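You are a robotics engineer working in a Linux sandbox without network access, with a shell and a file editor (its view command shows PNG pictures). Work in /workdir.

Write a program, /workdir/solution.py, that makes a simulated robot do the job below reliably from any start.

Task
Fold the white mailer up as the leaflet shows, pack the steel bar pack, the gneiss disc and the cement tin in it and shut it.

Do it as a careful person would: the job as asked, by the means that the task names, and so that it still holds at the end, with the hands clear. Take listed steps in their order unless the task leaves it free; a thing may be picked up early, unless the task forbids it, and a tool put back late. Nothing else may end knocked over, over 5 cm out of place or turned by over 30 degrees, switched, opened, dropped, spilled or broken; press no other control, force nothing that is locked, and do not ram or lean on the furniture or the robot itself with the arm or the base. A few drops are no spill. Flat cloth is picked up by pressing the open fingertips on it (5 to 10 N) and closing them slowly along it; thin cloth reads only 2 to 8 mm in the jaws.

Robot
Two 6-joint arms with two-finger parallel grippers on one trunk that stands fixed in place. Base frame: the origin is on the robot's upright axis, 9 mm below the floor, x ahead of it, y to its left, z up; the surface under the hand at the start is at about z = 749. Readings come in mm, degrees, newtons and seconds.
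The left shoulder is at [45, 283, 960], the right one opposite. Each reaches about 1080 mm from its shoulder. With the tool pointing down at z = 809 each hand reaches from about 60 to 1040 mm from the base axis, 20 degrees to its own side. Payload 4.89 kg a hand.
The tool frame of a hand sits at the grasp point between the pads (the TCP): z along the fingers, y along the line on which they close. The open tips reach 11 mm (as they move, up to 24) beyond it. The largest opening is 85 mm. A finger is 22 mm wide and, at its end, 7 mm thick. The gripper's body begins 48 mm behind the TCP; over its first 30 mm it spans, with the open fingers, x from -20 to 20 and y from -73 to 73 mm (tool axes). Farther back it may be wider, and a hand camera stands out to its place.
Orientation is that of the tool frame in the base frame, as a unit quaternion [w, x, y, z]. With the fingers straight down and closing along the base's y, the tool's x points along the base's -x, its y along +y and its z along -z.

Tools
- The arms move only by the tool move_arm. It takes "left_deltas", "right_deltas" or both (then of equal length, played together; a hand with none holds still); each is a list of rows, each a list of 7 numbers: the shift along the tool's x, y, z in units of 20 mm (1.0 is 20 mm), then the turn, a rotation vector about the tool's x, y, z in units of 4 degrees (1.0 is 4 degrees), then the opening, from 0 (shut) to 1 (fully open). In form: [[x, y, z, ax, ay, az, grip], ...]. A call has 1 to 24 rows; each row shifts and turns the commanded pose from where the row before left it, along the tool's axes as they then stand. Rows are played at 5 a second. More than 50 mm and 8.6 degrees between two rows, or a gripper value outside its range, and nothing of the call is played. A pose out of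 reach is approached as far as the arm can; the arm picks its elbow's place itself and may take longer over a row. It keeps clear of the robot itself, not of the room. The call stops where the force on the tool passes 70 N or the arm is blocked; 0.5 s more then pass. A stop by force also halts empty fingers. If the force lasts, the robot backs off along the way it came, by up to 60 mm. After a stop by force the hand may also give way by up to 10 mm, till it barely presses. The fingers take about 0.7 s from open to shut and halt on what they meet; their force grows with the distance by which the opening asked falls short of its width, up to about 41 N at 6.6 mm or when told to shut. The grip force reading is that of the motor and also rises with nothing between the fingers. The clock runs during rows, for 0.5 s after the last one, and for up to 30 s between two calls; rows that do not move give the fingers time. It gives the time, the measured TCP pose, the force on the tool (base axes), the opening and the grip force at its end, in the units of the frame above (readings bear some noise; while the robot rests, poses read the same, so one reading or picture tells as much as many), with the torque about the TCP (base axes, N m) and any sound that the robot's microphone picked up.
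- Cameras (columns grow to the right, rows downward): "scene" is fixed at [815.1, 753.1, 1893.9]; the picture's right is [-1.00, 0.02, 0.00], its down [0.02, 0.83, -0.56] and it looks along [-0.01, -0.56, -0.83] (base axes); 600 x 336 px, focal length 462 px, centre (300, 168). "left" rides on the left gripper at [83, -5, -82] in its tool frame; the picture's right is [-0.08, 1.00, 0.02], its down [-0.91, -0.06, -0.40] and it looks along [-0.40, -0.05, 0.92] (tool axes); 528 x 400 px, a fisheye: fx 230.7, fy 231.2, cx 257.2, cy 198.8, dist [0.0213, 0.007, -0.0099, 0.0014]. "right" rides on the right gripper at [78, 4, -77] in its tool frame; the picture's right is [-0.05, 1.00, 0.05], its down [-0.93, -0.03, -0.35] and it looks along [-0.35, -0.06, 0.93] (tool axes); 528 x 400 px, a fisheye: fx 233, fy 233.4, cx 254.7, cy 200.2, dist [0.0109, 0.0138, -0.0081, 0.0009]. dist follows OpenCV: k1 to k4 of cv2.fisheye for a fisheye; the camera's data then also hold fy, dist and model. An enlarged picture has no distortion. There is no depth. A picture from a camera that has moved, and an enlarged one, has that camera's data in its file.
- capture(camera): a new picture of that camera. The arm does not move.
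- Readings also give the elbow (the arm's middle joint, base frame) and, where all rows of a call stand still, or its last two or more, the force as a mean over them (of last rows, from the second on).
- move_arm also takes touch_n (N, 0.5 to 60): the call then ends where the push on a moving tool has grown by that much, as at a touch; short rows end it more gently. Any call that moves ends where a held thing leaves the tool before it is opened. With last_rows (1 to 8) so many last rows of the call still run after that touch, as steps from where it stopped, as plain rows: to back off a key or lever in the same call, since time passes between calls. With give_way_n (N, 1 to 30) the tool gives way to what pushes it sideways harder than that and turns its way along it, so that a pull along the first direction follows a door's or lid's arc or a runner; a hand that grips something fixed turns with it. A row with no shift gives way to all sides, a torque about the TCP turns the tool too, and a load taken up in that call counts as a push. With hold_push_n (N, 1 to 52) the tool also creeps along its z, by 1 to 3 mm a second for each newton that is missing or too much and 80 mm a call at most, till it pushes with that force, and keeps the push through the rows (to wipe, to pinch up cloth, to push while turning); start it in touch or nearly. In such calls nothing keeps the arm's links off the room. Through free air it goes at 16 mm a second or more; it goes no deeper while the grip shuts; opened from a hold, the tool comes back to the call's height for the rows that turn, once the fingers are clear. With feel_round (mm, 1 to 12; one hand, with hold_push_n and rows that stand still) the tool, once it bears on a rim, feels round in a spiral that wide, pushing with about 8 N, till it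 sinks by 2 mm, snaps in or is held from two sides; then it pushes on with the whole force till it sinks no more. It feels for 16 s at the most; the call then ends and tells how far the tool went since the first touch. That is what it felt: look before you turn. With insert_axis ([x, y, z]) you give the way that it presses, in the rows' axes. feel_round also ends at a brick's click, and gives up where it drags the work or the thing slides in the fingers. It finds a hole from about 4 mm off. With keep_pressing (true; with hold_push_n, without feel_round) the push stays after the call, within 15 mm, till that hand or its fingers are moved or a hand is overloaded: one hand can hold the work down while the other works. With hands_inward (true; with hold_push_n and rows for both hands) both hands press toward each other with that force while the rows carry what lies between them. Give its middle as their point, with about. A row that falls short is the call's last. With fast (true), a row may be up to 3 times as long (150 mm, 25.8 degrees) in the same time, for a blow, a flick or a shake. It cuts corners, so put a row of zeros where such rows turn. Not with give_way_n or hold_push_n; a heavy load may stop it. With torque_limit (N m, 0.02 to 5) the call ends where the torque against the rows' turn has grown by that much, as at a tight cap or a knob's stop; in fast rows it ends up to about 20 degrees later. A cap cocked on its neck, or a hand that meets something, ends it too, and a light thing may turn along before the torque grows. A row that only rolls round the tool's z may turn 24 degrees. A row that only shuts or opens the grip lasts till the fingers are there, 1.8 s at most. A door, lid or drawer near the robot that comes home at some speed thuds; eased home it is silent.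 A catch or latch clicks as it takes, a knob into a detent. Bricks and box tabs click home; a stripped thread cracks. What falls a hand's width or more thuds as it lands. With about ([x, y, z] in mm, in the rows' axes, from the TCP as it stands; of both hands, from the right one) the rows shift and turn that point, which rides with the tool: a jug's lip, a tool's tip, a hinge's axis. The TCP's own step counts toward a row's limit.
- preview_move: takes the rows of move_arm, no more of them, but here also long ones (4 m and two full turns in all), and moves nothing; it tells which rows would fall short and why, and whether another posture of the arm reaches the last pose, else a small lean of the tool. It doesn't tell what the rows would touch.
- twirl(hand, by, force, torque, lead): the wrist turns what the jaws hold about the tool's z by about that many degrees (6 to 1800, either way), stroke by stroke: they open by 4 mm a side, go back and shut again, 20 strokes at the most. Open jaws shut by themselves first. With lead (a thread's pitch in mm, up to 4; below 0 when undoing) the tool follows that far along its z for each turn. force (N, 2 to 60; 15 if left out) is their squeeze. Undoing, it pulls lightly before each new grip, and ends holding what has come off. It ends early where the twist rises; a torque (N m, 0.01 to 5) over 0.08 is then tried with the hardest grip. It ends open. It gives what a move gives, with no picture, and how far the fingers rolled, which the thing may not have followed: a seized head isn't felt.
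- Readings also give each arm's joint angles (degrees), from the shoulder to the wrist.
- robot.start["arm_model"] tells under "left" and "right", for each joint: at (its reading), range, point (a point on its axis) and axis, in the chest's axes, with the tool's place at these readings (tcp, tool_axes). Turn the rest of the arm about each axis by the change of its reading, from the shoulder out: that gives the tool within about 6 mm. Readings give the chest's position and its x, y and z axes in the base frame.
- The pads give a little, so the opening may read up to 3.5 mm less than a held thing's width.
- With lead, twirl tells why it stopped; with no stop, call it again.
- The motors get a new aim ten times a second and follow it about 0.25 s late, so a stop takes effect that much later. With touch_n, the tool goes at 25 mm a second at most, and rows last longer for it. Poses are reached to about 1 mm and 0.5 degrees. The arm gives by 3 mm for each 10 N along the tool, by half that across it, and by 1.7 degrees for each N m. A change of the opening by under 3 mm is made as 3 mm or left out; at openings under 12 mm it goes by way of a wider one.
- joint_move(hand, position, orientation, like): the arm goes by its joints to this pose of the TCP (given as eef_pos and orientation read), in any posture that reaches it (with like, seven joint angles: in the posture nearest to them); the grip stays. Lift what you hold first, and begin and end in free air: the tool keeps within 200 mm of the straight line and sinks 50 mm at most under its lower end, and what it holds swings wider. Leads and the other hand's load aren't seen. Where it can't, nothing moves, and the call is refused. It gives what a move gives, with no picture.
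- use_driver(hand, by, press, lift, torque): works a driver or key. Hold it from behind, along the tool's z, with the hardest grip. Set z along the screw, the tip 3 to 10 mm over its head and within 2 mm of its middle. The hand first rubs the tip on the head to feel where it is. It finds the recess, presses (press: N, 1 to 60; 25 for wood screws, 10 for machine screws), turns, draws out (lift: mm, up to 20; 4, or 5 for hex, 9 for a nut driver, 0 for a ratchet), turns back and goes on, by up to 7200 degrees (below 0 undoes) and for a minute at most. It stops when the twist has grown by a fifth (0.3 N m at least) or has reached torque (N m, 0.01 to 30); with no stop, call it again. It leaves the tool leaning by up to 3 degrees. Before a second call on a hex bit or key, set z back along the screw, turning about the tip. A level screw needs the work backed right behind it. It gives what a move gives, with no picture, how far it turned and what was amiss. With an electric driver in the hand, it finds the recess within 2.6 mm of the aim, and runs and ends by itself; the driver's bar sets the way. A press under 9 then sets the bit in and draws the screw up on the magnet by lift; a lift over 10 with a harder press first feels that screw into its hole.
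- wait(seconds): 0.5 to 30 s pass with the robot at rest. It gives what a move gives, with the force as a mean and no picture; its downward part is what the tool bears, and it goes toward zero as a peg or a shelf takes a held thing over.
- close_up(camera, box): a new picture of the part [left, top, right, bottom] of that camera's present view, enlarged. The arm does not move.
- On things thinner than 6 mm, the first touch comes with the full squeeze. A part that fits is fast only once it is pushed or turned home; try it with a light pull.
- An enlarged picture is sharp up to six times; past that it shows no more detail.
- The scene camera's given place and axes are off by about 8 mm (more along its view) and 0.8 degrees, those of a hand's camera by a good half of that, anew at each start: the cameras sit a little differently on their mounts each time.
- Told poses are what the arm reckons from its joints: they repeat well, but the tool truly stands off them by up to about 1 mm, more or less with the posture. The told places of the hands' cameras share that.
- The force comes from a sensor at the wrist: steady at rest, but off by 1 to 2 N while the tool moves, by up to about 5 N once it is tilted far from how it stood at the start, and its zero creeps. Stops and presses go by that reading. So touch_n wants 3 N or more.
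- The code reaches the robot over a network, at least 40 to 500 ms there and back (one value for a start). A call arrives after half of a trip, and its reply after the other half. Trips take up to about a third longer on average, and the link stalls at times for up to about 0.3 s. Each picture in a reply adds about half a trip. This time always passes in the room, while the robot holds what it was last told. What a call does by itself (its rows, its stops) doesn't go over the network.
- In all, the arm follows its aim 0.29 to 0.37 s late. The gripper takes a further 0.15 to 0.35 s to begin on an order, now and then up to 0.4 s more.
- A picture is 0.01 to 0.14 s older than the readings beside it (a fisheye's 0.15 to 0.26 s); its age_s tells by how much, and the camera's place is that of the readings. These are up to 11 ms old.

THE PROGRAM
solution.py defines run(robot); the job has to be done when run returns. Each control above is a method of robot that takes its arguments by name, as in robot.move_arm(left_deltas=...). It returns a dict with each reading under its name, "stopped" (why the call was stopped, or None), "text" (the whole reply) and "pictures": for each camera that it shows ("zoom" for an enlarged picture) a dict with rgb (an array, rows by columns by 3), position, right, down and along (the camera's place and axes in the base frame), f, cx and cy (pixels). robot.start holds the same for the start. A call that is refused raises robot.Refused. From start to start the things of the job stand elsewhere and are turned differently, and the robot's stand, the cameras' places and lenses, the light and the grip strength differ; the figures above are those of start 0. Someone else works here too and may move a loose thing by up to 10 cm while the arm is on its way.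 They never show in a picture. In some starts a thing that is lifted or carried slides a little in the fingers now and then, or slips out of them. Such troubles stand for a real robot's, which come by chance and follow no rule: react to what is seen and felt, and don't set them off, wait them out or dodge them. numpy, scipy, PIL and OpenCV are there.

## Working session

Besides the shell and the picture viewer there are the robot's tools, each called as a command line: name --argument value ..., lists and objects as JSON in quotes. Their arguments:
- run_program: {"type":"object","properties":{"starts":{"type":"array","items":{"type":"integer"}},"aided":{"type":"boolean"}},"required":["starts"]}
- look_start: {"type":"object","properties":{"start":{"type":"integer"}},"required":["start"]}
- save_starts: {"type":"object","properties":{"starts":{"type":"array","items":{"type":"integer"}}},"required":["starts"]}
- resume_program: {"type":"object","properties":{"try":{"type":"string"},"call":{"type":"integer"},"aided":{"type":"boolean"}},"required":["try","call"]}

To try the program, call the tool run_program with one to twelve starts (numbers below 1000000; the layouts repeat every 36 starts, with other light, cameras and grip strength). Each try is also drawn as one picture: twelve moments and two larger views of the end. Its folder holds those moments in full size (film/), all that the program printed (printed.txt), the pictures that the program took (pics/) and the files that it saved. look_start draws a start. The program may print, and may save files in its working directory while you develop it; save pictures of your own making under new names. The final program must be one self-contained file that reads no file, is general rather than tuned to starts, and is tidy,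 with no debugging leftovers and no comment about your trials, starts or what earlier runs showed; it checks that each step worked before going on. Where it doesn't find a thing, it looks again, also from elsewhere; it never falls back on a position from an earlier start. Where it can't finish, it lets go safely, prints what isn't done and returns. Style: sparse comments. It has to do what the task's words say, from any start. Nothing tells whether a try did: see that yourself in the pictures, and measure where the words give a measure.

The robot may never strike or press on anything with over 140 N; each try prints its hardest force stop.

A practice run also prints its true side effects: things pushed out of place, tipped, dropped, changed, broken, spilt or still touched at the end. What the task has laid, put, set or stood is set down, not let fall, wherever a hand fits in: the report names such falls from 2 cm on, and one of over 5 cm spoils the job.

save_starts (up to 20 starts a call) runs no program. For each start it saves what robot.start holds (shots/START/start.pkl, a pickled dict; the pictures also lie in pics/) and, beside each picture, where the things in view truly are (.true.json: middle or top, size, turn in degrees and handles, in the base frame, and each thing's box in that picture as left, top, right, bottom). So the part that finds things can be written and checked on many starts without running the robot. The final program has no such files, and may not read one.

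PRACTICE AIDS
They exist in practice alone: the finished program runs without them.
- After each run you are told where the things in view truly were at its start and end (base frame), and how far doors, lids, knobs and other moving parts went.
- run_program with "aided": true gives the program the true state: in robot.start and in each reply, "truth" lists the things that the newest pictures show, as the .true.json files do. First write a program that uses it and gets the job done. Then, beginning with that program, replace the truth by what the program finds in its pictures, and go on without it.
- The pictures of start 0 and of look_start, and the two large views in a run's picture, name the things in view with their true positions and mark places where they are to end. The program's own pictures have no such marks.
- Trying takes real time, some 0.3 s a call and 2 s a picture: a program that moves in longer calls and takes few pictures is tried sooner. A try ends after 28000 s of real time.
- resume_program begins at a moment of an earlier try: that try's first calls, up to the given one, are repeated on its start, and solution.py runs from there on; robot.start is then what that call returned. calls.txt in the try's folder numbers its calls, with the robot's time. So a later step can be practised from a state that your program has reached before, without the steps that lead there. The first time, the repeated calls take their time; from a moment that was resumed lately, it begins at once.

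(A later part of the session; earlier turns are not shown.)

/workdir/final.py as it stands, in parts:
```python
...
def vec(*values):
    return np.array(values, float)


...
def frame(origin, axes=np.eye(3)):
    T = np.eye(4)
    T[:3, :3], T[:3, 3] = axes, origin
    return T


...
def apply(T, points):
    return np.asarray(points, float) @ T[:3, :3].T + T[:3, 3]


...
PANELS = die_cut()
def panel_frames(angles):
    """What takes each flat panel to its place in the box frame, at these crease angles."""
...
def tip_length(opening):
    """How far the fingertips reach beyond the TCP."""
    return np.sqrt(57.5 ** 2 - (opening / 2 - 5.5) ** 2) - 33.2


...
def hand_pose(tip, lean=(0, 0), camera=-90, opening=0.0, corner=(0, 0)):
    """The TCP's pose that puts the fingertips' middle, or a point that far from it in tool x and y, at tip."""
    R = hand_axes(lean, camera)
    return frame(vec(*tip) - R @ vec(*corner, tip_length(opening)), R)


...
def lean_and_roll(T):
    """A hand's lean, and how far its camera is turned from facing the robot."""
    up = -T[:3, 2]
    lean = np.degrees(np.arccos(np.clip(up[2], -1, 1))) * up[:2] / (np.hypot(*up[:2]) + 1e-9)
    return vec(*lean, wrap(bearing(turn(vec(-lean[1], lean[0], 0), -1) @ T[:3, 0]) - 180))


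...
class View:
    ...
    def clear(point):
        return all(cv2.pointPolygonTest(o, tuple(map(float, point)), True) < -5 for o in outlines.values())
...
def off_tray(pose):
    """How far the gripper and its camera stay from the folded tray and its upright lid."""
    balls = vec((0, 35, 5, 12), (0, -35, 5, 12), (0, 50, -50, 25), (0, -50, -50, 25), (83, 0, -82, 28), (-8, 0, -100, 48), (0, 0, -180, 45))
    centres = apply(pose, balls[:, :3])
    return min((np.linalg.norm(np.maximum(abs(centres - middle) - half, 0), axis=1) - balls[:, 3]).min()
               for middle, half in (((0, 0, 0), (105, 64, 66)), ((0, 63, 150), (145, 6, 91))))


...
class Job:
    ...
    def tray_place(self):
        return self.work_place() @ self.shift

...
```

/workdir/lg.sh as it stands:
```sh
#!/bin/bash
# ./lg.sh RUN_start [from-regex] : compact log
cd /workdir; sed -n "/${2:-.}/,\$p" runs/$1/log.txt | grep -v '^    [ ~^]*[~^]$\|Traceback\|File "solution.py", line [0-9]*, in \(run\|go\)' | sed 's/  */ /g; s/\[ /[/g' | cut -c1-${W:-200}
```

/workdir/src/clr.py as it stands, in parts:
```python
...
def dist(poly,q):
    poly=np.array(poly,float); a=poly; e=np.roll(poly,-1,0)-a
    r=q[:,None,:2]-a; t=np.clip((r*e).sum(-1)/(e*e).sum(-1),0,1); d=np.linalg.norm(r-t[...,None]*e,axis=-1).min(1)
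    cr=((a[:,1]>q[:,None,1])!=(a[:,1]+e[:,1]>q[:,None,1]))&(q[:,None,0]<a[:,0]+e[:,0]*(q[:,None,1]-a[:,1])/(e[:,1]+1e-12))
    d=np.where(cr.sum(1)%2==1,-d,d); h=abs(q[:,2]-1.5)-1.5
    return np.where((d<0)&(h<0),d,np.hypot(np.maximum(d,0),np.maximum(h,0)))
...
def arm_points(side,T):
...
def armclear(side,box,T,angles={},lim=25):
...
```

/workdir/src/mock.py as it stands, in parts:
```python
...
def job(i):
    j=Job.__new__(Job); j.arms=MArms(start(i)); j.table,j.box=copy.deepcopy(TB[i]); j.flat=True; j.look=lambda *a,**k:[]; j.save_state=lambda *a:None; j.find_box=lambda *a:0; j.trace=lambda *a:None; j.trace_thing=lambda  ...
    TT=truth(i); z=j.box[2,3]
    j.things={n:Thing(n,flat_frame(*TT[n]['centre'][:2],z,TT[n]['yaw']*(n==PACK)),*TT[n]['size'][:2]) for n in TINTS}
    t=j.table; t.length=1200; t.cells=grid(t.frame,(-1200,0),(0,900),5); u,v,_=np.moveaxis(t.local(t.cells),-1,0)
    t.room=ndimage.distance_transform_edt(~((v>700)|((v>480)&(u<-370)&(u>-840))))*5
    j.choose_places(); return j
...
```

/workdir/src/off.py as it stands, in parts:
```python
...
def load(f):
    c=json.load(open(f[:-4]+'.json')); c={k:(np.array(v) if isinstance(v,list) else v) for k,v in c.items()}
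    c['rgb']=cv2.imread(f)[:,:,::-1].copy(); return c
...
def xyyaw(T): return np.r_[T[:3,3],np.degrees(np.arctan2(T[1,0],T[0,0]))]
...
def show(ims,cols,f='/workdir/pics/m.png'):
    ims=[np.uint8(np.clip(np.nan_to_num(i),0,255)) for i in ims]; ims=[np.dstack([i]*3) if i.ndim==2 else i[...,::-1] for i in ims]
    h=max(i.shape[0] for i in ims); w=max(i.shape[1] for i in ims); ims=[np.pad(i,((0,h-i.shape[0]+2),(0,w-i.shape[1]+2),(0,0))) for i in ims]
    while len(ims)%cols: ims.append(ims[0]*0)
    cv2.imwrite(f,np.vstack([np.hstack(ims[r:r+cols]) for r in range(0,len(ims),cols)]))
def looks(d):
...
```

View /workdir/runs/037_start35/film.png

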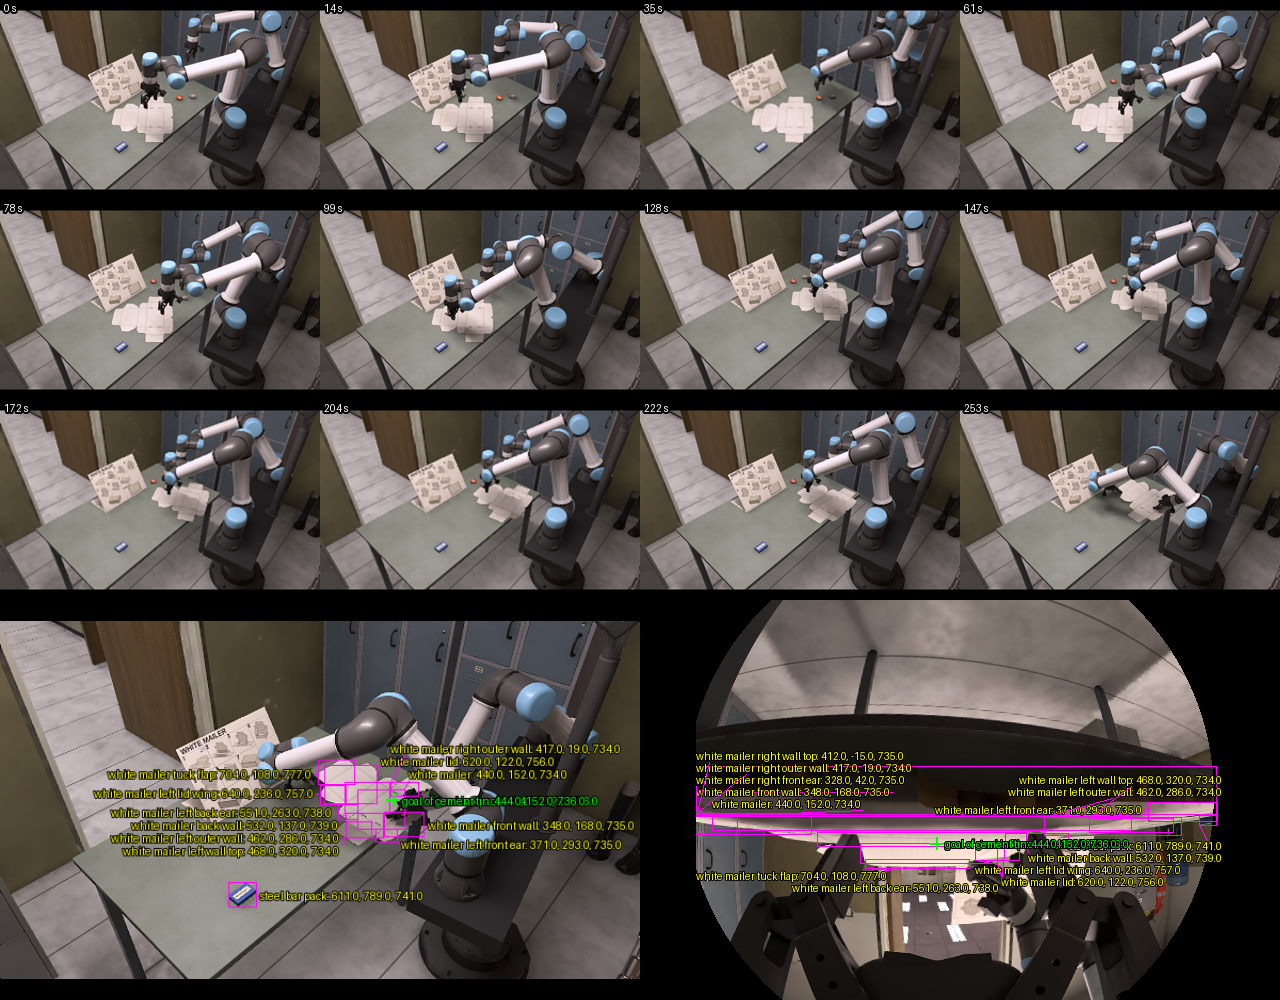

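```bash
cd /workdir && cat > /tmp/a.py <<'E'
import sys; sys.path[:0]=['/workdir/src']
from mock import *
for i in (1,14):
    s=pickle.load(open(f'runs/037_start{i}/state_tray.pkl','rb')); B=s['box']
    for x in (27,0,-10,-19):
        T=hand_pose((x,4,9),(np.interp(x,(-20,70),(18,-16)),-15),-90)
        print(i,x,clr.armclear(1,B,T,clr.TRAY,60),'|',clr.clear(T,0,clr.TRAY))
s=pickle.load(open(f'runs/037_start29/state_tray.pkl','rb')); B=s['box']
L=looks('037_start29'); print([(l['tag'],l['n']) for l in L])
for l in L[-3:]:
    H=l['views'][0][3]; T=np.linalg.inv(B)@H; print(l['views'][0][1],T[:3,3],lean_and_roll(T))
for d in (0,30,50,60,72,100): 
    print(d,apply(T@frame(d*Z),(0,0,tip_length(66))),clr.armclear(1,B,T@frame(d*Z),clr.TRAY,60))
E
python3 /tmp/a.py; ./lg.sh 037_start29 | sed 's/ box / /' | cut -c1-190 | sed -n '1,200p' | grep -v 'spot\|agreed\|ear done'
```

```text
1 27 w3/lid 59, w1/lid 59, w1/flap 38, w1/wing+1 57, fore/flap 41 | pad+1/floor 3, bak+1/floor 10, pad-1/floor 3, bak-1/floor 10
1 0 w3/lid 59, w1/lid 58, w1/flap 49, w1/wing+1 42, fore/lid 60, fore/flap 51, fore/wing+1 46 | pad+1/floor 3, bak+1/floor 11, pad-1/floor 2, bak-1/floor 7
1 -10 w3/lid 59, w1/lid 57, w1/flap 53, w1/wing+1 35, fore/lid 59, fore/flap 55, fore/wing+1 39 | pad+1/floor 3, bak+1/floor 11, pad-1/floor 1, bak-1/floor 7
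1 -19 w3/front 60, w3/lid 58, w1/lid 57, w1/flap 56, w1/wing+1 29, fore/lid 59, fore/flap 58, fore/wing+1 33 | pad+1/floor 3, bak+1/floor 12, pad-1/floor 1, bak-1/floor 6
14 27 w3/lid 59 | pad+1/floor 3, bak+1/floor 10, pad-1/floor 3, bak-1/floor 10
14 0 w3/lid 59 | pad+1/floor 3, bak+1/floor 11, pad-1/floor 2, bak-1/floor 7
14 -10 w3/lid 59 | pad+1/floor 3, bak+1/floor 11, pad-1/floor 1, bak-1/floor 7
14 -19 w3/front 60, w3/lid 58, w1/wing+1 60 | pad+1/floor 3, bak+1/floor 12, pad-1/floor 1, bak-1/floor 6
[('look_round', 5), ('look_round', 10), ('look_round', 15), ('pick', 22), ('pick', 35), ('slide', 49), ('slide', 61), ('study_blank', 66), ('study_blank', 71), ('slide', 76), ('slide', 85), ('study_blank', 90), ('study_blank', 95), ('back', 110), ('front', 120), ('ears held', 133), ('ears', 139), ('ears held', 154), ('ears', 160), ('left', 191), ('tray', 221), ('pick', 226), ('pick', 235), ('pick', 239)]
-1 [ -3. 299. 125.] [ -4. -15.  85.]
-1 [ -3. 302. 125.] [ -4. -15.  85.]
1 [  5. 214. 123.] [ -1. -15.  86.]
0 [  5. 219. 106.] w2/flap 53, w1/flap 55
30 [  6. 227.  78.] w2/flap 24, w1/flap 28
50 [  6. 232.  58.] w2/flap 6, w1/flap 12
60 [  6. 235.  49.] w2/lid 52, w2/flap -3, w2/wing+1 59, w1/lid 57, w1/flap 5
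72 [  6. 238.  37.] w2/lid 41, w2/flap -12, w2/wing+1 49, w1/lid 47, w1/flap -2, w1/wing+1 57
100 [  7. 245.  10.] w2/lid 16, w2/flap -20, w2/wing+1 25, w1/lid 25, w1/flap -6, w1/wing+1 36
 18 25.8 survey l[-71 76 295] e0 w0 F[0 0 0] r[348 126 294] e2 w0 F[-1 0 -1] [0 0 0 0] 
z err -0.3 station -200.0 1200.0 {1: array([0.7, -0.4, 11.2, 0.3, 0. , -0.1]), -1: array([-3.4, -0.1, -1.1, 0.2, 0.1, 0.2])}
 thing steel bar pack err [-0.5 -0.7] size [75.9 50.2] [76. 49. 17.] yaw err -0
 thing cement tin err [-1.3 0.6] size [53.1 53.1] [54. 54. 18.] 
 thing gneiss disc err [1.5 0.1] size [50.5 50.5] [54. 54. 19.] 
 park steel bar pack -1 0 0 [-240.8 480.3 0. ]
 thing steel bar pack err [-0.3 -0.4] size [72.3 48.1] [76. 49. 17.] yaw err -0
 29 46.0 set down l[347 314 3] e0 w49 F[0 -1 1] r[1018 -102 263] e0 w85 F[-1 0 0] [0 0 0 0] 
 park cement tin -1 180 0 [-120.8 480.5 0. ]
 thing cement tin err [0.3 -0.8] size [51.4 51.4] [54. 54. 18.] 
 42 63.2 set down l[463 287 11] e0 w52 F[0 0 1] r[1018 -104 263] e0 w85 F[-1 0 0] [0 0 0 0] 
 cage {1: ('wing', 1), -1: ('wing', -1)} 27 27
 51 75.9 down l[-148 138 0] e2 w0 F[1 -1 10] r[147 135 0] e2 w0 F[0 0 4] [0 -1 0 0] 
 55 94.1 slid l[-129 135 0] e0 w0 F[1 0 1] r[131 128 0] e0 w0 F[-1 0 0] [-4 -4 -1 0] 
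 71 109.0 studied l[-171 50 170] e1 w0 F[1 0 0] r[169 51 169] e1 w0 F[0 0 0] [0 0 1 0] 
 cage {1: ('wing', 1), -1: ('wing', -1)} 4 4
 78 115.6 down l[-148 137 0] e2 w0 F[0 -2 8] r[148 139 0] e2 w0 F[1 -1 7] [0 -1 1 0] 
 79 117.7 slid l[-129 135 0] e3 w0 F[-4 2 7] r[132 128 0] e4 w0 F[0 4 6] [-4 -1 -1 0] 
 95 132.4 studied l[-171 51 169] e1 w0 F[0 0 0] r[169 51 169] e1 w0 F[-1 0 0] [0 0 0 0] 
== state placed call 95
 98 142.1 tipped l[-112 285 23] e2 w0 F[0 -1 0] r[-1 -120 -7] e1 w85 F[0 0 4] [0 -6 0 18] fw=-4
101 148.4 pressed l[-70 263 23] e2 w0 F[-2 -1 -1] r[-1 -28 11] e0 w86 F[6 3 33] [1 -2 -1 0] bw=9 fw=1 l=7
103 160.8 held l[0 25 31] e5 w0 F[-1 8 10] r[-1 -28 11] e0 w86 F[5 2 34] [1 -2 -1 0] bw=142 fw=1 lbe=-17 l=-6 rbe=-17 tf=1
104 165.7 back done l[-219 -71 169] e1 w0 F[0 0 0] r[-2 -28 11] e0 w86 F[6 3 36] [1 -2 -1 0] bw=82 fw=1 lbe=-5 rbe=-5
113 178.7 pushed l[-30 16 3] e3 w0 F[-2 -1 35] r[39 -30 29] e7 w0 F[-1 -13 7] [1 2 0 0] bw=80 fw=141 lbe=-5 lfe=-11 rbe=-5 rfe=-11
115 185.3 held l[-30 16 3] e3 w0 F[-1 -1 34] r[39 -29 28] e5 w0 F[-1 -9 5] [1 2 0 0] bw=80 fw=144 lbe=-5 lfe=-21 rbe=-5 rfe=-21
116 189.7 front done l[-30 16 3] e3 w0 F[-1 -1 34] r[220 -70 171] e1 w0 F[-1 0 0] [1 2 0 0] bw=80 fw=84 lbe=-5 lfe=-8 rbe=-5
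122 195.6 ear l[-30 16 3] e3 w0 F[-1 0 34] r[63 -39 21] e1 w0 F[0 2 -1] [1 2 0 0] bw=80 fw=78 lbe=-5 lfe=-8 rbe=-5 rfe=164
126 209.9 ear l[-30 16 3] e3 w0 F[-1 -1 34] r[64 39 22] e2 w0 F[0 0 0] [1 2 0 0] bw=75 fw=78 lbe=-5 lfe=-8 rbe=156 rfe=93
143 233.2 ear l[-64 -39 20] e1 w0 F[-1 1 -1] r[28 0 3] e0 w0 F[4 -4 30] [-2 -1 0 0] bw=75 fw=77 lbe=-5 lfe=160 rbe=90 rfe=93
147 245.9 ear l[-64 39 19] e1 w0 F[0 -1 0] r[28 0 3] e0 w0 F[3 -4 30] [-2 -1 0 0] bw=73 fw=77 lbe=160 lfe=91 rbe=90 rfe=93
== state ears call 160
163 266.4 pinched l[-221 -69 170] e1 w0 F[1 0 0] r[50 -62 41] e1 w3 F[-1 1 -1] [0 0 0 0] bw=73 fw=90 lbe=91 lfe=91 rbe=90 rfe=93
164 268.1 shifted l[-222 -117 170] e1 w0 F[0 0 1] r[50 -62 41] e1 w3 F[-1 1 -1] [0 1 -1 0] bw=72 fw=90 lbe=91 lfe=91 rbe=90 rfe=93
165 269.2 lifted l[-222 -117 170] e1 w0 F[1 0 0] r[54 -62 70] e0 w3 F[-1 1 -1] [-1 -1 0 12] bw=72 fw=79 lfe=91 rbe=90 rfe=93 row=4
166 271.3 under l[-230 7 6] e1 w0 F[0 0 0] r[53 -62 70] e1 w3 F[-1 1 -1] [-1 -1 0 12] bw=72 fw=79 lbe=91 lfe=91 rbe=90 rfe=93 row=4
167 272.5 lowered l[-230 7 6] e1 w0 F[0 0 0] r[50 -61 40] e1 w3 F[0 1 3] [0 1 -1 0] bw=72 fw=90 lbe=91 lfe=91 liw=4 low=9 lwt=5 rbe=90 rfe=93
168 274.6 raised l[-134 0 102] e1 w0 F[-1 0 0] r[50 -61 40] e0 w3 F[0 1 -1] [0 1 -1 0] fw=90 lbe=91 lfe=91 liw=7 low=74 lwt=8 rbe=90 rfe=93
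170 279.4 level l[-83 0 72] e1 w54 F[0 1 4] r[50 -62 40] e1 w3 F[1 0 0] [0 1 -1 0] bw=72 fw=90 lbe=98 lfe=91 liw=32 low=90 lwt=52 rbe=90 rfe=93
173 286.9 upright l[-84 0 71] e1 w52 F[-1 0 2] r[50 72 223] e1 w0 F[-1 1 -1] [5 -1 -2 0] bw=88 fw=89 lbe=91 lfe=91 liw=33 low=90 lwt=56 l=2 tf=2
174 288.4 rolled l[-94 0 29] e1 w53 F[1 0 4] r[50 72 223] e1 w0 F[-1 1 0] [7 -1 -2 0] bw=89 fw=88 lbe=91 lfe=91 liw=52 low=90 lwt=99 l=2 tf=2
175 289.7 near l[-95 0 19] e1 w35 F[0 -1 4] r[49 72 223] e1 w0 F[-1 1 -1] [-1 -1 -2 0] bw=89 fw=88 lbe=90 lfe=90 liw=59 low=90 lwt=99 l=2 tf=2
177 293.8 righted l[-100 0 19] e1 w9 F[0 0 0] r[49 72 223] e1 w0 F[-1 1 0] [1 1 -1 0] bw=89 fw=88 lbe=90 lfe=90 liw=117 low=90 lwt=63 l=2 tf=2
178 295.7 lean l[-101 1 21] e1 w13 F[0 -1 3] r[50 72 223] e1 w0 F[-1 1 0] [1 3 -1 1] bw=89 fw=88 lbe=90 lfe=90 liw=104 low=90 lwt=76 l=3 tf=2
 >> 179 heard: click, click
179 296.6 lean l[-101 2 22] e2 w14 F[1 -2 5] r[50 72 223] e1 w0 F[-1 1 0] [1 3 -1 1] bw=89 fw=88 lbe=90 lfe=90 liw=100 low=90 lwt=80 l=3 tf=2
181 299.9 eased l[-98 0 21] e1 w19 F[1 0 0] r[50 72 223] e1 w0 F[-1 2 0] [2 2 -2 0] bw=89 fw=88 lbe=90 lfe=90 liw=100 low=90 lwt=79 l=2 tf=2
185 306.1 tamp l[-99 0 66] e10 w0 F[-2 -5 28] r[50 71 223] e1 w0 F[-1 1 -1] [3 1 -3 0] bw=89 fw=88 lbe=90 lfe=90 liw=100 low=90 lwt=79 l=2 tf=2
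== state left call 191
194 320.4 pinched l[-50 -62 43] e2 w3 F[0 -1 0] r[217 -62 171] e2 w0 F[-1 0 0] [-1 -1 -1 0] bw=89 fw=90 lbe=90 lfe=90 liw=100 low=90 lwt=80 l=1 rfe=93
195 321.3 shifted l[-50 -62 43] e2 w3 F[1 0 0] r[219 -71 171] e2 w0 F[-1 0 0] [0 -1 -1 0] bw=89 fw=90 lbe=90 lfe=90 liw=100 low=90 lwt=80 l=1 rfe=93
196 322.2 lifted l[-55 -61 59] e3 w3 F[0 0 -2] r[219 -71 171] e2 w0 F[-1 0 0] [-2 -1 -1 5] bw=89 fw=90 lbe=90 lfe=90 liw=100 low=90 lwt=80 l=1 rfe=93
197 324.1 under l[-54 -61 59] e3 w3 F[0 0 0] r[229 -7 7] e1 w0 F[-1 1 0] [-2 -1 -1 5] bw=89 fw=90 lbe=90 lfe=90 liw=100 low=90 lwt=80
198 325.0 lowered l[-50 -61 44] e3 w3 F[-1 0 1] r[229 -7 7] e1 w0 F[-1 1 -1] [-1 0 -1 0] bw=89 fw=90 lbe=90 lfe=90 liw=100 low=90 lwt=80 rbe=90 riw=4 row=10 rwt=5
199 327.1 raised l[-50 -62 44] e3 w3 F[-1 0 0] r[133 0 102] e1 w0 F[0 0 -1] [-1 0 -1 0] fw=90 lfe=90 liw=100 low=90 lwt=80 rbe=90 rfe=93 riw=7 row=74 rwt=7
201 330.9 level l[-50 -62 44] e3 w3 F[-1 0 -2] r[83 0 72] e1 w52 F[0 0 2] [-1 0 -1 0] fw=90 lfe=90 liw=100 low=90 lwt=80 rbe=90 rfe=93 riw=12 row=90 rwt=71
202 332.4 rolled l[-50 -61 43] e2 w3 F[0 0 -1] r[94 0 30] e2 w53 F[-2 -1 3] [-1 0 -1 0] fw=90 lfe=90 liw=100 low=90 lwt=80 rbe=90 rfe=92 riw=49 row=90 rwt=99
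203 333.7 near l[-50 -61 43] e2 w3 F[1 0 -2] r[94 0 19] e1 w35 F[-3 -1 2] [-1 0 -1 0] fw=90 lfe=90 liw=100 low=90 lwt=80 rbe=90 rfe=92 riw=60 row=90 rwt=99
205 337.7 righted l[-50 -61 43] e2 w3 F[2 1 0] r[99 0 20] e1 w9 F[-3 -2 0] [-1 0 -1 0] fw=90 lfe=90 liw=100 low=90 lwt=80 rbe=90 rfe=90 riw=119 row=90 rwt=60
206 338.8 lean l[-50 -61 44] e3 w3 F[1 2 1] r[100 1 22] e2 w13 F[-1 -3 2] [-1 1 0 1] fw=90 lfe=90 liw=100 low=90 lwt=80 rbe=90 rfe=90 riw=108 row=90 rwt=72
207 339.6 lean l[-50 -61 44] e3 w3 F[0 2 1] r[101 2 22] e3 w14 F[-2 -3 2] [-1 1 0 1] fw=90 lfe=90 liw=100 low=90 lwt=80 rbe=90 rfe=90 riw=102 row=90 rwt=78
 >> 208 heard: click, click
208 340.6 lean l[-50 -61 44] e3 w3 F[0 2 1] r[102 2 22] e3 w16 F[-1 -2 3] [-1 1 0 1] fw=90 lfe=90 liw=100 low=90 lwt=80 rbe=90 rfe=90 riw=100 row=90 rwt=81
210 342.9 eased l[-50 -62 44] e3 w3 F[0 0 0] r[99 0 20] e1 w21 F[-1 0 -1] [-1 0 -1 0] fw=90 lfe=90 liw=100 low=90 lwt=80 rbe=90 rfe=90 riw=98 row=90 rwt=81
214 348.5 tamp l[-50 -62 44] e3 w3 F[-1 1 -1] r[98 0 66] e10 w0 F[1 -4 23] [-1 0 -1 0] fw=90 lfe=90 liw=100 low=90 lwt=80 rbe=90 rfe=90 riw=92 row=90 rwt=88
222 356.6 tray l[-226 -68 166] e9 w40 F[1 0 0] r[218 -71 170] e2 w0 F[-1 0 -1] [-1 0 -1 0] liw=100 low=90 lwt=80 l=1 rbe=90 riw=92 row=90 rwt=87 tf=1
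== state tray call 222
 thing steel bar pack err [0.8 -0.7] size [71.9 48.4] [76. 49. 17.] yaw err -0
 thing steel bar pack err [0.9 0. ] size [74.7 48.2] [76. 49. 17.] yaw err 0
 thing steel bar pack err [-0.9 0.1] size [71.2 47.9] [76. 49. 17.] yaw err 0
 >> 240 the right forearm leant on something, up to 28 N
 >> 240 stops so far: 1
 >> 240 stopped in row 3 (right hand): the arm was blocked (forearm on something outside); the commanded pose is now the measured one
 for n in (PACK,DISC,TIN): j.pack(n)
 File "solution.py", line 1380, in pack
 if self.put_in(name, side, camera):
 File "solution.py", line 1351, in put_in
 if not self.pick(name, side, camera, PACKING_LEAN):
 File "solution.py", line 1128, in pick
 self.go(side, grasp @ frame(-28 * Z), opening=min(FULL_OPENING, span + 18), speed=120)
 return self.arms.move({side: list(path)}, **options)
 File "solution.py", line 262, in move
 raise Failed("a move was " + stopped)
<run_path>.Failed: a move was stopped in row 3 (right hand): the arm was blocked (forearm on something outside); the commanded pose is now the measured one

241 380.5 error l[-230 -68 177] e0 w85 F[0 0 0] r[5 233 50] e0 w66 F[-1 0 0] [0 -1 0 0] bw=90 fw=90 low=90 lwt=80 riw=92 row=90 rwt=87
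```

```bash
cd /workdir && cat > /tmp/a.py <<'E'
import sys; sys.path[:0]=['/workdir/src']
from mock import *
F=panel_frames(clr.TRAY)
def ac(side,B,T):
    o=[]
    for n,(a,b,r) in clr.arm_points(side,B@T).items():
        p=apply(np.linalg.inv(B),np.linspace(a,b,30))
        o.append(min(max(clr.dist(PANELS[k][3],apply(np.linalg.inv(F[k]),p)).min(),0)-r for k in('lid','flap',('wing',1),('wing',-1))))
    return min(o)
for i in range(36):
    j=job(i); B=j.tray_place()
    print(i,'yaw %.0f'%xyyaw(B)[3],*[vec(*[ac(s,B,hand_pose((x,4,9),l,-90)) for x,l in((68,(-15,-15)),(68,(-15,-25)),(68,(0,-15)),(27,(0,-15)),(-27,(0,-15)),(-68,(15,-15)),(-68,(0,-15)))]) for s in(1,-1)], round(ac(1,B,hand_pose((20,28,9),(0,-15),-90))))
for l in((-15,-15),(-15,-25),(-8,-20),(0,-15),(0,-25)): print(l,clr.clear(hand_pose((68,4,9),l,-90),0,clr.TRAY))
E
python3 /tmp/a.py
```

```text
0 yaw -133 [ 24.  16.  59.  39.  -6.  -1. -23.] [59. 85. 59. 59. 59. 59. 59.] 30
1 yaw -130 [ 23.  15.  59.  38.  -7.  -2. -23.] [59. 85. 59. 59. 59. 59. 59.] 29
2 yaw -93 [59. 81. 59. 59. 48. 45. 14.] [59. 85. 59. 59. 59. 59. 59.] 35
3 yaw -133 [ 21.  11.  59.  35.  -9.  -5. -22.] [59. 85. 59. 59. 59. 59. 59.] 27
4 yaw -124 [ 27.  22.  59.  44.  -3.   4. -23.] [59. 85. 59. 59. 59. 59. 59.] 34
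5 yaw -128 [ 26.  19.  59.  43.  -4.   3. -23.] [59. 85. 59. 59. 59. 59. 59.] 33
6 yaw -131 [ 25.  17.  59.  41.  -5.   1. -23.] [59. 85. 59. 59. 59. 59. 59.] 32
7 yaw -92 [59. 84. 59. 59. 52. 48. 18.] [59. 85. 59. 59. 59. 59. 59.] 35
8 yaw -133 [ 21.  10.  59.  34.  -9.  -6. -22.] [59. 85. 59. 59. 59. 59. 59.] 26
9 yaw -123 [ 27.  21.  59.  43.  -3.   4. -23.] [59. 85. 59. 59. 59. 59. 59.] 33
10 yaw -121 [ 27.  21.  59.  44.  -3.   4. -23.] [59. 85. 59. 59. 59. 59. 59.] 34
11 yaw -127 [ 24.  16.  59.  39.  -6.  -1. -23.] [59. 85. 59. 59. 59. 59. 59.] 30
12 yaw -135 [ 26.  19.  59.  43.  -4.   3. -23.] [59. 85. 59. 59. 59. 59. 59.] 33
13 yaw -127 [ 26.  19.  59.  42.  -4.   2. -23.] [59. 85. 59. 59. 59. 59. 59.] 32
14 yaw -129 [ 53.  58.  59.  59.  22.  26. -11.] [59. 85. 59. 59. 59. 59. 59.] 35
15 yaw -103 [57. 65. 59. 59. 27. 29. -7.] [59. 85. 59. 59. 59. 59. 59.] 35
16 yaw -126 [ 25.  18.  59.  41.  -5.   1. -23.] [59. 85. 59. 59. 59. 59. 59.] 31
17 yaw -132 [ 23.  13.  59.  38.  -7.  -2. -22.] [59. 85. 59. 59. 59. 59. 59.] 29
18 yaw -122 [ 24.  17.  59.  40.  -6.  -0. -23.] [59. 85. 59. 59. 59. 59. 59.] 30
19 yaw -128 [ 24.  16.  59.  39.  -6.  -1. -23.] [59. 85. 59. 59. 59. 59. 59.] 30
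20 yaw -129 [ 25.  17.  59.  40.  -5.   0. -23.] [59. 85. 59. 59. 59. 59. 59.] 31
21 yaw -124 [ 24.  15.  59.  39.  -6.  -1. -23.] [59. 85. 59. 59. 59. 59. 59.] 30
22 yaw -130 [ 24.  16.  59.  40.  -6.  -0. -23.] [59. 85. 59. 59. 59. 59. 59.] 30
23 yaw -128 [ 26.  19.  59.  42.  -4.   2. -23.] [59. 85. 59. 59. 59. 59. 59.] 32
24 yaw -134 [ 20.   9.  59.  33. -10.  -7. -22.] [59. 85. 59. 59. 59. 59. 59.] 25
25 yaw -124 [ 24.  16.  59.  39.  -6.  -1. -23.] [59. 85. 59. 59. 59. 59. 59.] 30
26 yaw -123 [ 27.  22.  59.  44.  -3.   5. -23.] [59. 85. 59. 59. 59. 59. 59.] 34
27 yaw -91 [59. 84. 59. 59. 52. 49. 18.] [59. 85. 59. 59. 59. 59. 59.] 35
28 yaw -92 [59. 84. 59. 59. 52. 49. 18.] [59. 85. 59. 59. 59. 59. 59.] 35
29 yaw -95 [59. 82. 59. 59. 50. 47. 16.] [59. 85. 59. 59. 59. 59. 59.] 35
30 yaw -105 [ 53.  59.  59.  59.  23.  26. -11.] [59. 85. 59. 59. 59. 59. 59.] 35
31 yaw -121 [ 27.  22.  59.  44.  -3.   4. -23.] [59. 85. 59. 59. 59. 59. 59.] 34
32 yaw -128 [ 26.  19.  59.  42.  -4.   2. -23.] [59. 85. 59. 59. 59. 59. 59.] 32
33 yaw -135 [ 20.   9.  59.  34. -10.  -7. -22.] [59. 85. 59. 59. 59. 59. 59.] 26
34 yaw -136 [ 19.   8.  59.  33. -10.  -8. -21.] [59. 85. 59. 59. 59. 59. 59.] 25
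35 yaw -94 [59. 80. 59. 59. 47. 44. 13.] [59. 85. 59. 59. 59. 59. 59.] 35
(-15, -15) pad+1/floor 1, bak+1/floor 6, pad-1/floor 3, bak-1/floor 11, link-1/front ear+1 11, link-1/outer+1 12, link-1/top+1 6, link-1/inner+1 6
(-15, -25) pad+1/floor -41, bak+1/floor 5, link+1/front 11, pad-1/floor 1, bak-1/floor 10, link-1/front ear+1 7, link-1/outer+1 8, link-1/top+1 2, link-1/inner+1 2
(-8, -20) pad+1/floor 1, bak+1/floor 7, pad-1/floor 2, bak-1/floor 10, link-1/front ear+1 1, link-1/outer+1 2, link-1/top+1 -3, link-1/inner+1 -6
(0, -15) pad+1/floor 3, bak+1/floor 10, pad-1/floor 3, bak-1/floor 10, link-1/front ear+1 -5, link-1/back ear+1 10, link-1/outer+1 -7, link-1/top+1 -3, link-1/inner+1 -13
(0, -25) pad+1/floor 1, bak+1/floor 8, pad-1/floor 1, bak-1/floor 8, link-1/front ear+1 -13, link-1/outer+1 -14, link-1/top+1 -3, link-1/inner+1 -19
```

```bash
cd /workdir
cat > /tmp/a.py <<'E'
import sys; sys.path[:0]=['/workdir/src','/workdir']
from off import *
L=looks('037_start1'); print([(l['tag'],l['n']) for l in L])
show([v.lens['rgb'] for l in L if l['tag'] in('front','tray','all packed') for v in l['V']]+[v.lens['rgb'] for l in L if l['tag'] in('packed',) for v in l['V']][1:]+[v.lens['rgb'] for l in L if l['tag'] in('wing l','shut') for v in l['V']],4)
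E
python3 /tmp/a.py; ./lg.sh 037_start35 | cut -c1-150 | grep -v 'spot\|agreed\|thing' | head -50
```

```text
[('look_round', 5), ('look_round', 10), ('look_round', 15), ('pick', 22), ('pick', 35), ('slide', 49), ('slide', 58), ('study_blank', 63), ('study_blank', 68), ('back', 83), ('front', 93), ('ears held', 106), ('ears', 112), ('ears held', 127), ('ears', 133), ('left', 165), ('tray', 195), ('pick', 200), ('packed', 217), ('pick', 222), ('packed', 239), ('pick', 244), ('packed', 258), ('all packed', 263), ('wing r', 276), ('wing l', 291), ('flap', 303), ('sprung', 315), ('shut', 334)]
 18 28.9 survey l[-35 6 290] e0 w0 F[0 0 0] r[345 -160 290] e2 w0 F[1 0 0] box [1 1 0 0] 
z err -0.2 station -265.0 1195.0 {1: array([6.5, 4.1, 6.5, -0.4, -0.3, -0.3]), -1: array([5. , 1.1, -5.5, -0.3, 0.3, 0.1])}
 park cement tin -1 180 0 [-256.3 500.9 0. ]
 29 50.4 set down l[437 29 2] e0 w54 F[0 0 0] r[756 -706 262] e0 w85 F[0 0 1] box [1 1 0 0] 
 park gneiss disc 1 180 0 [-136.3 481.3 0. ]
 park gneiss disc 1 180 0 [-136.3 481.3 0. ]
 park gneiss disc 1 180 0 [-136.3 481.3 0. ]
 55 91.0 set down l[-214 -72 261] e5 w85 F[1 0 0] r[514 -66 4] e5 w57 F[0 1 7] box [1 1 0 0] 
 cage {1: ('front', 1), -1: ('wing', -1)} 36 36
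 64 103.1 down l[-147 136 0] e4 w0 F[1 -2 10] r[176 -83 0] e2 w0 F[0 0 2] box [1 0 0 0] 
 68 122.2 slid l[-128 139 0] e0 w0 F[1 0 2] r[157 -90 0] e0 w0 F[0 -2 5] box [-8 -2 -3 0] 
 cage {1: ('wing', 1), -1: ('wing', -1)} 13 13
 81 136.1 down l[-147 139 0] e2 w0 F[0 -1 6] r[145 140 0] e3 w0 F[0 -2 9] box [-1 0 0 0] 
 82 138.6 slid l[-132 130 0] e0 w0 F[3 2 5] r[124 142 0] e0 w0 F[1 0 1] box [3 1 2 0] 
 cage {1: ('wing', 1), -1: ('wing', -1)} 13 13
 95 151.2 down l[-149 137 0] e3 w0 F[-2 -3 14] r[146 139 0] e2 w0 F[0 -2 4] box [0 0 0 0] 
 96 153.8 slid l[-130 134 0] e0 w0 F[1 1 3] r[130 132 0] e0 w0 F[1 -3 6] box [3 -3 0 0] 
 cage {1: ('wing', 1), -1: ('wing', -1)} 12 12
109 166.2 down l[-149 138 0] e2 w0 F[-1 -1 7] r[146 140 0] e2 w0 F[1 -3 10] box [0 0 0 0] 
110 169.0 slid l[-134 129 0] e0 w0 F[2 2 6] r[126 143 1] e0 w0 F[1 -2 4] box [11 0 4 0] 
 cage {1: ('wing', 1), -1: ('wing', -1)} 10 10
123 181.7 down l[-149 137 0] e3 w0 F[-1 -2 13] r[146 139 0] e2 w0 F[1 -1 6] box [0 0 0 0] 
124 184.5 slid l[-132 132 0] e0 w0 F[1 0 1] r[129 133 0] e0 w0 F[1 0 0] box [5 -1 1 0] 
 cage {1: ('wing', 1), -1: ('wing', -1)} 9 9
137 197.0 down l[-148 139 0] e2 w0 F[0 -2 6] r[147 138 0] e2 w0 F[1 -3 5] box [1 1 0 0] 
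138 200.6 slid l[-129 134 0] e0 w0 F[2 3 5] r[129 134 0] e0 w0 F[2 -3 5] box [3 1 1 0] 
 cage {1: ('wing', 1), -1: ('wing', -1)} 5 5
151 213.0 down l[-148 136 0] e3 w0 F[0 -3 13] r[147 138 0] e2 w0 F[1 -1 11] box [0 0 0 0] 
152 216.7 slid l[-131 135 0] e4 w0 F[-1 7 12] r[130 137 0] e4 w0 F[1 7 11] box [5 1 2 0] 
168 234.4 studied l[-171 48 167] e3 w0 F[0 1 0] r[171 50 166] e4 w0 F[0 0 0] box [1 -1 0 0] 
== state placed call 168
171 245.4 tipped l[-111 283 20] e4 w0 F[2 1 -2] r[0 -120 -10] e2 w85 F[1 0 4] box [1 -8 0 21] fw=-4
174 251.4 pressed l[-69 262 20] e5 w0 F[1 1 -2] r[-1 -28 12] e0 w85 F[1 0 6] box [5 0 -2 1] bw=6 fw=1 l=5
 >> 175 stops so far: 1
 j.fold_tray(); j.save_state('tray')
 File "solution.py", line 1481, in fold_tray
 self.raise_back(self.hand_for(back_room, 1))
 File "solution.py", line 1203, in raise_back
 self.go(side, *[push(a, 203 - a / 6, 68, (42, 20), 30 - a / 4) for a in range(20, 100, 10)],
 push(105, 170, 50, (30, 25), 7), push(114, 110, 25, (15, 25), 7), push(114, 52, 5, (5, 25), 7),
 push(128, 52, 0, (0, 18), 6), push(142, 50, 0, (0, 10), 3), push(152, 48, 0, (0, 5), 3), speed=130)
 return self.arms.move({side: list(path)}, **options)
 File "solution.py", line 262, in move
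 raise Failed("a move was " + stopped)

176 252.2 error l[-69 262 20] e0 w0 F[1 1 -2] r[-1 -28 11] e0 w86 F[3 0 15] box [5 0 -2 0] bw=8 fw=1 l=6
```

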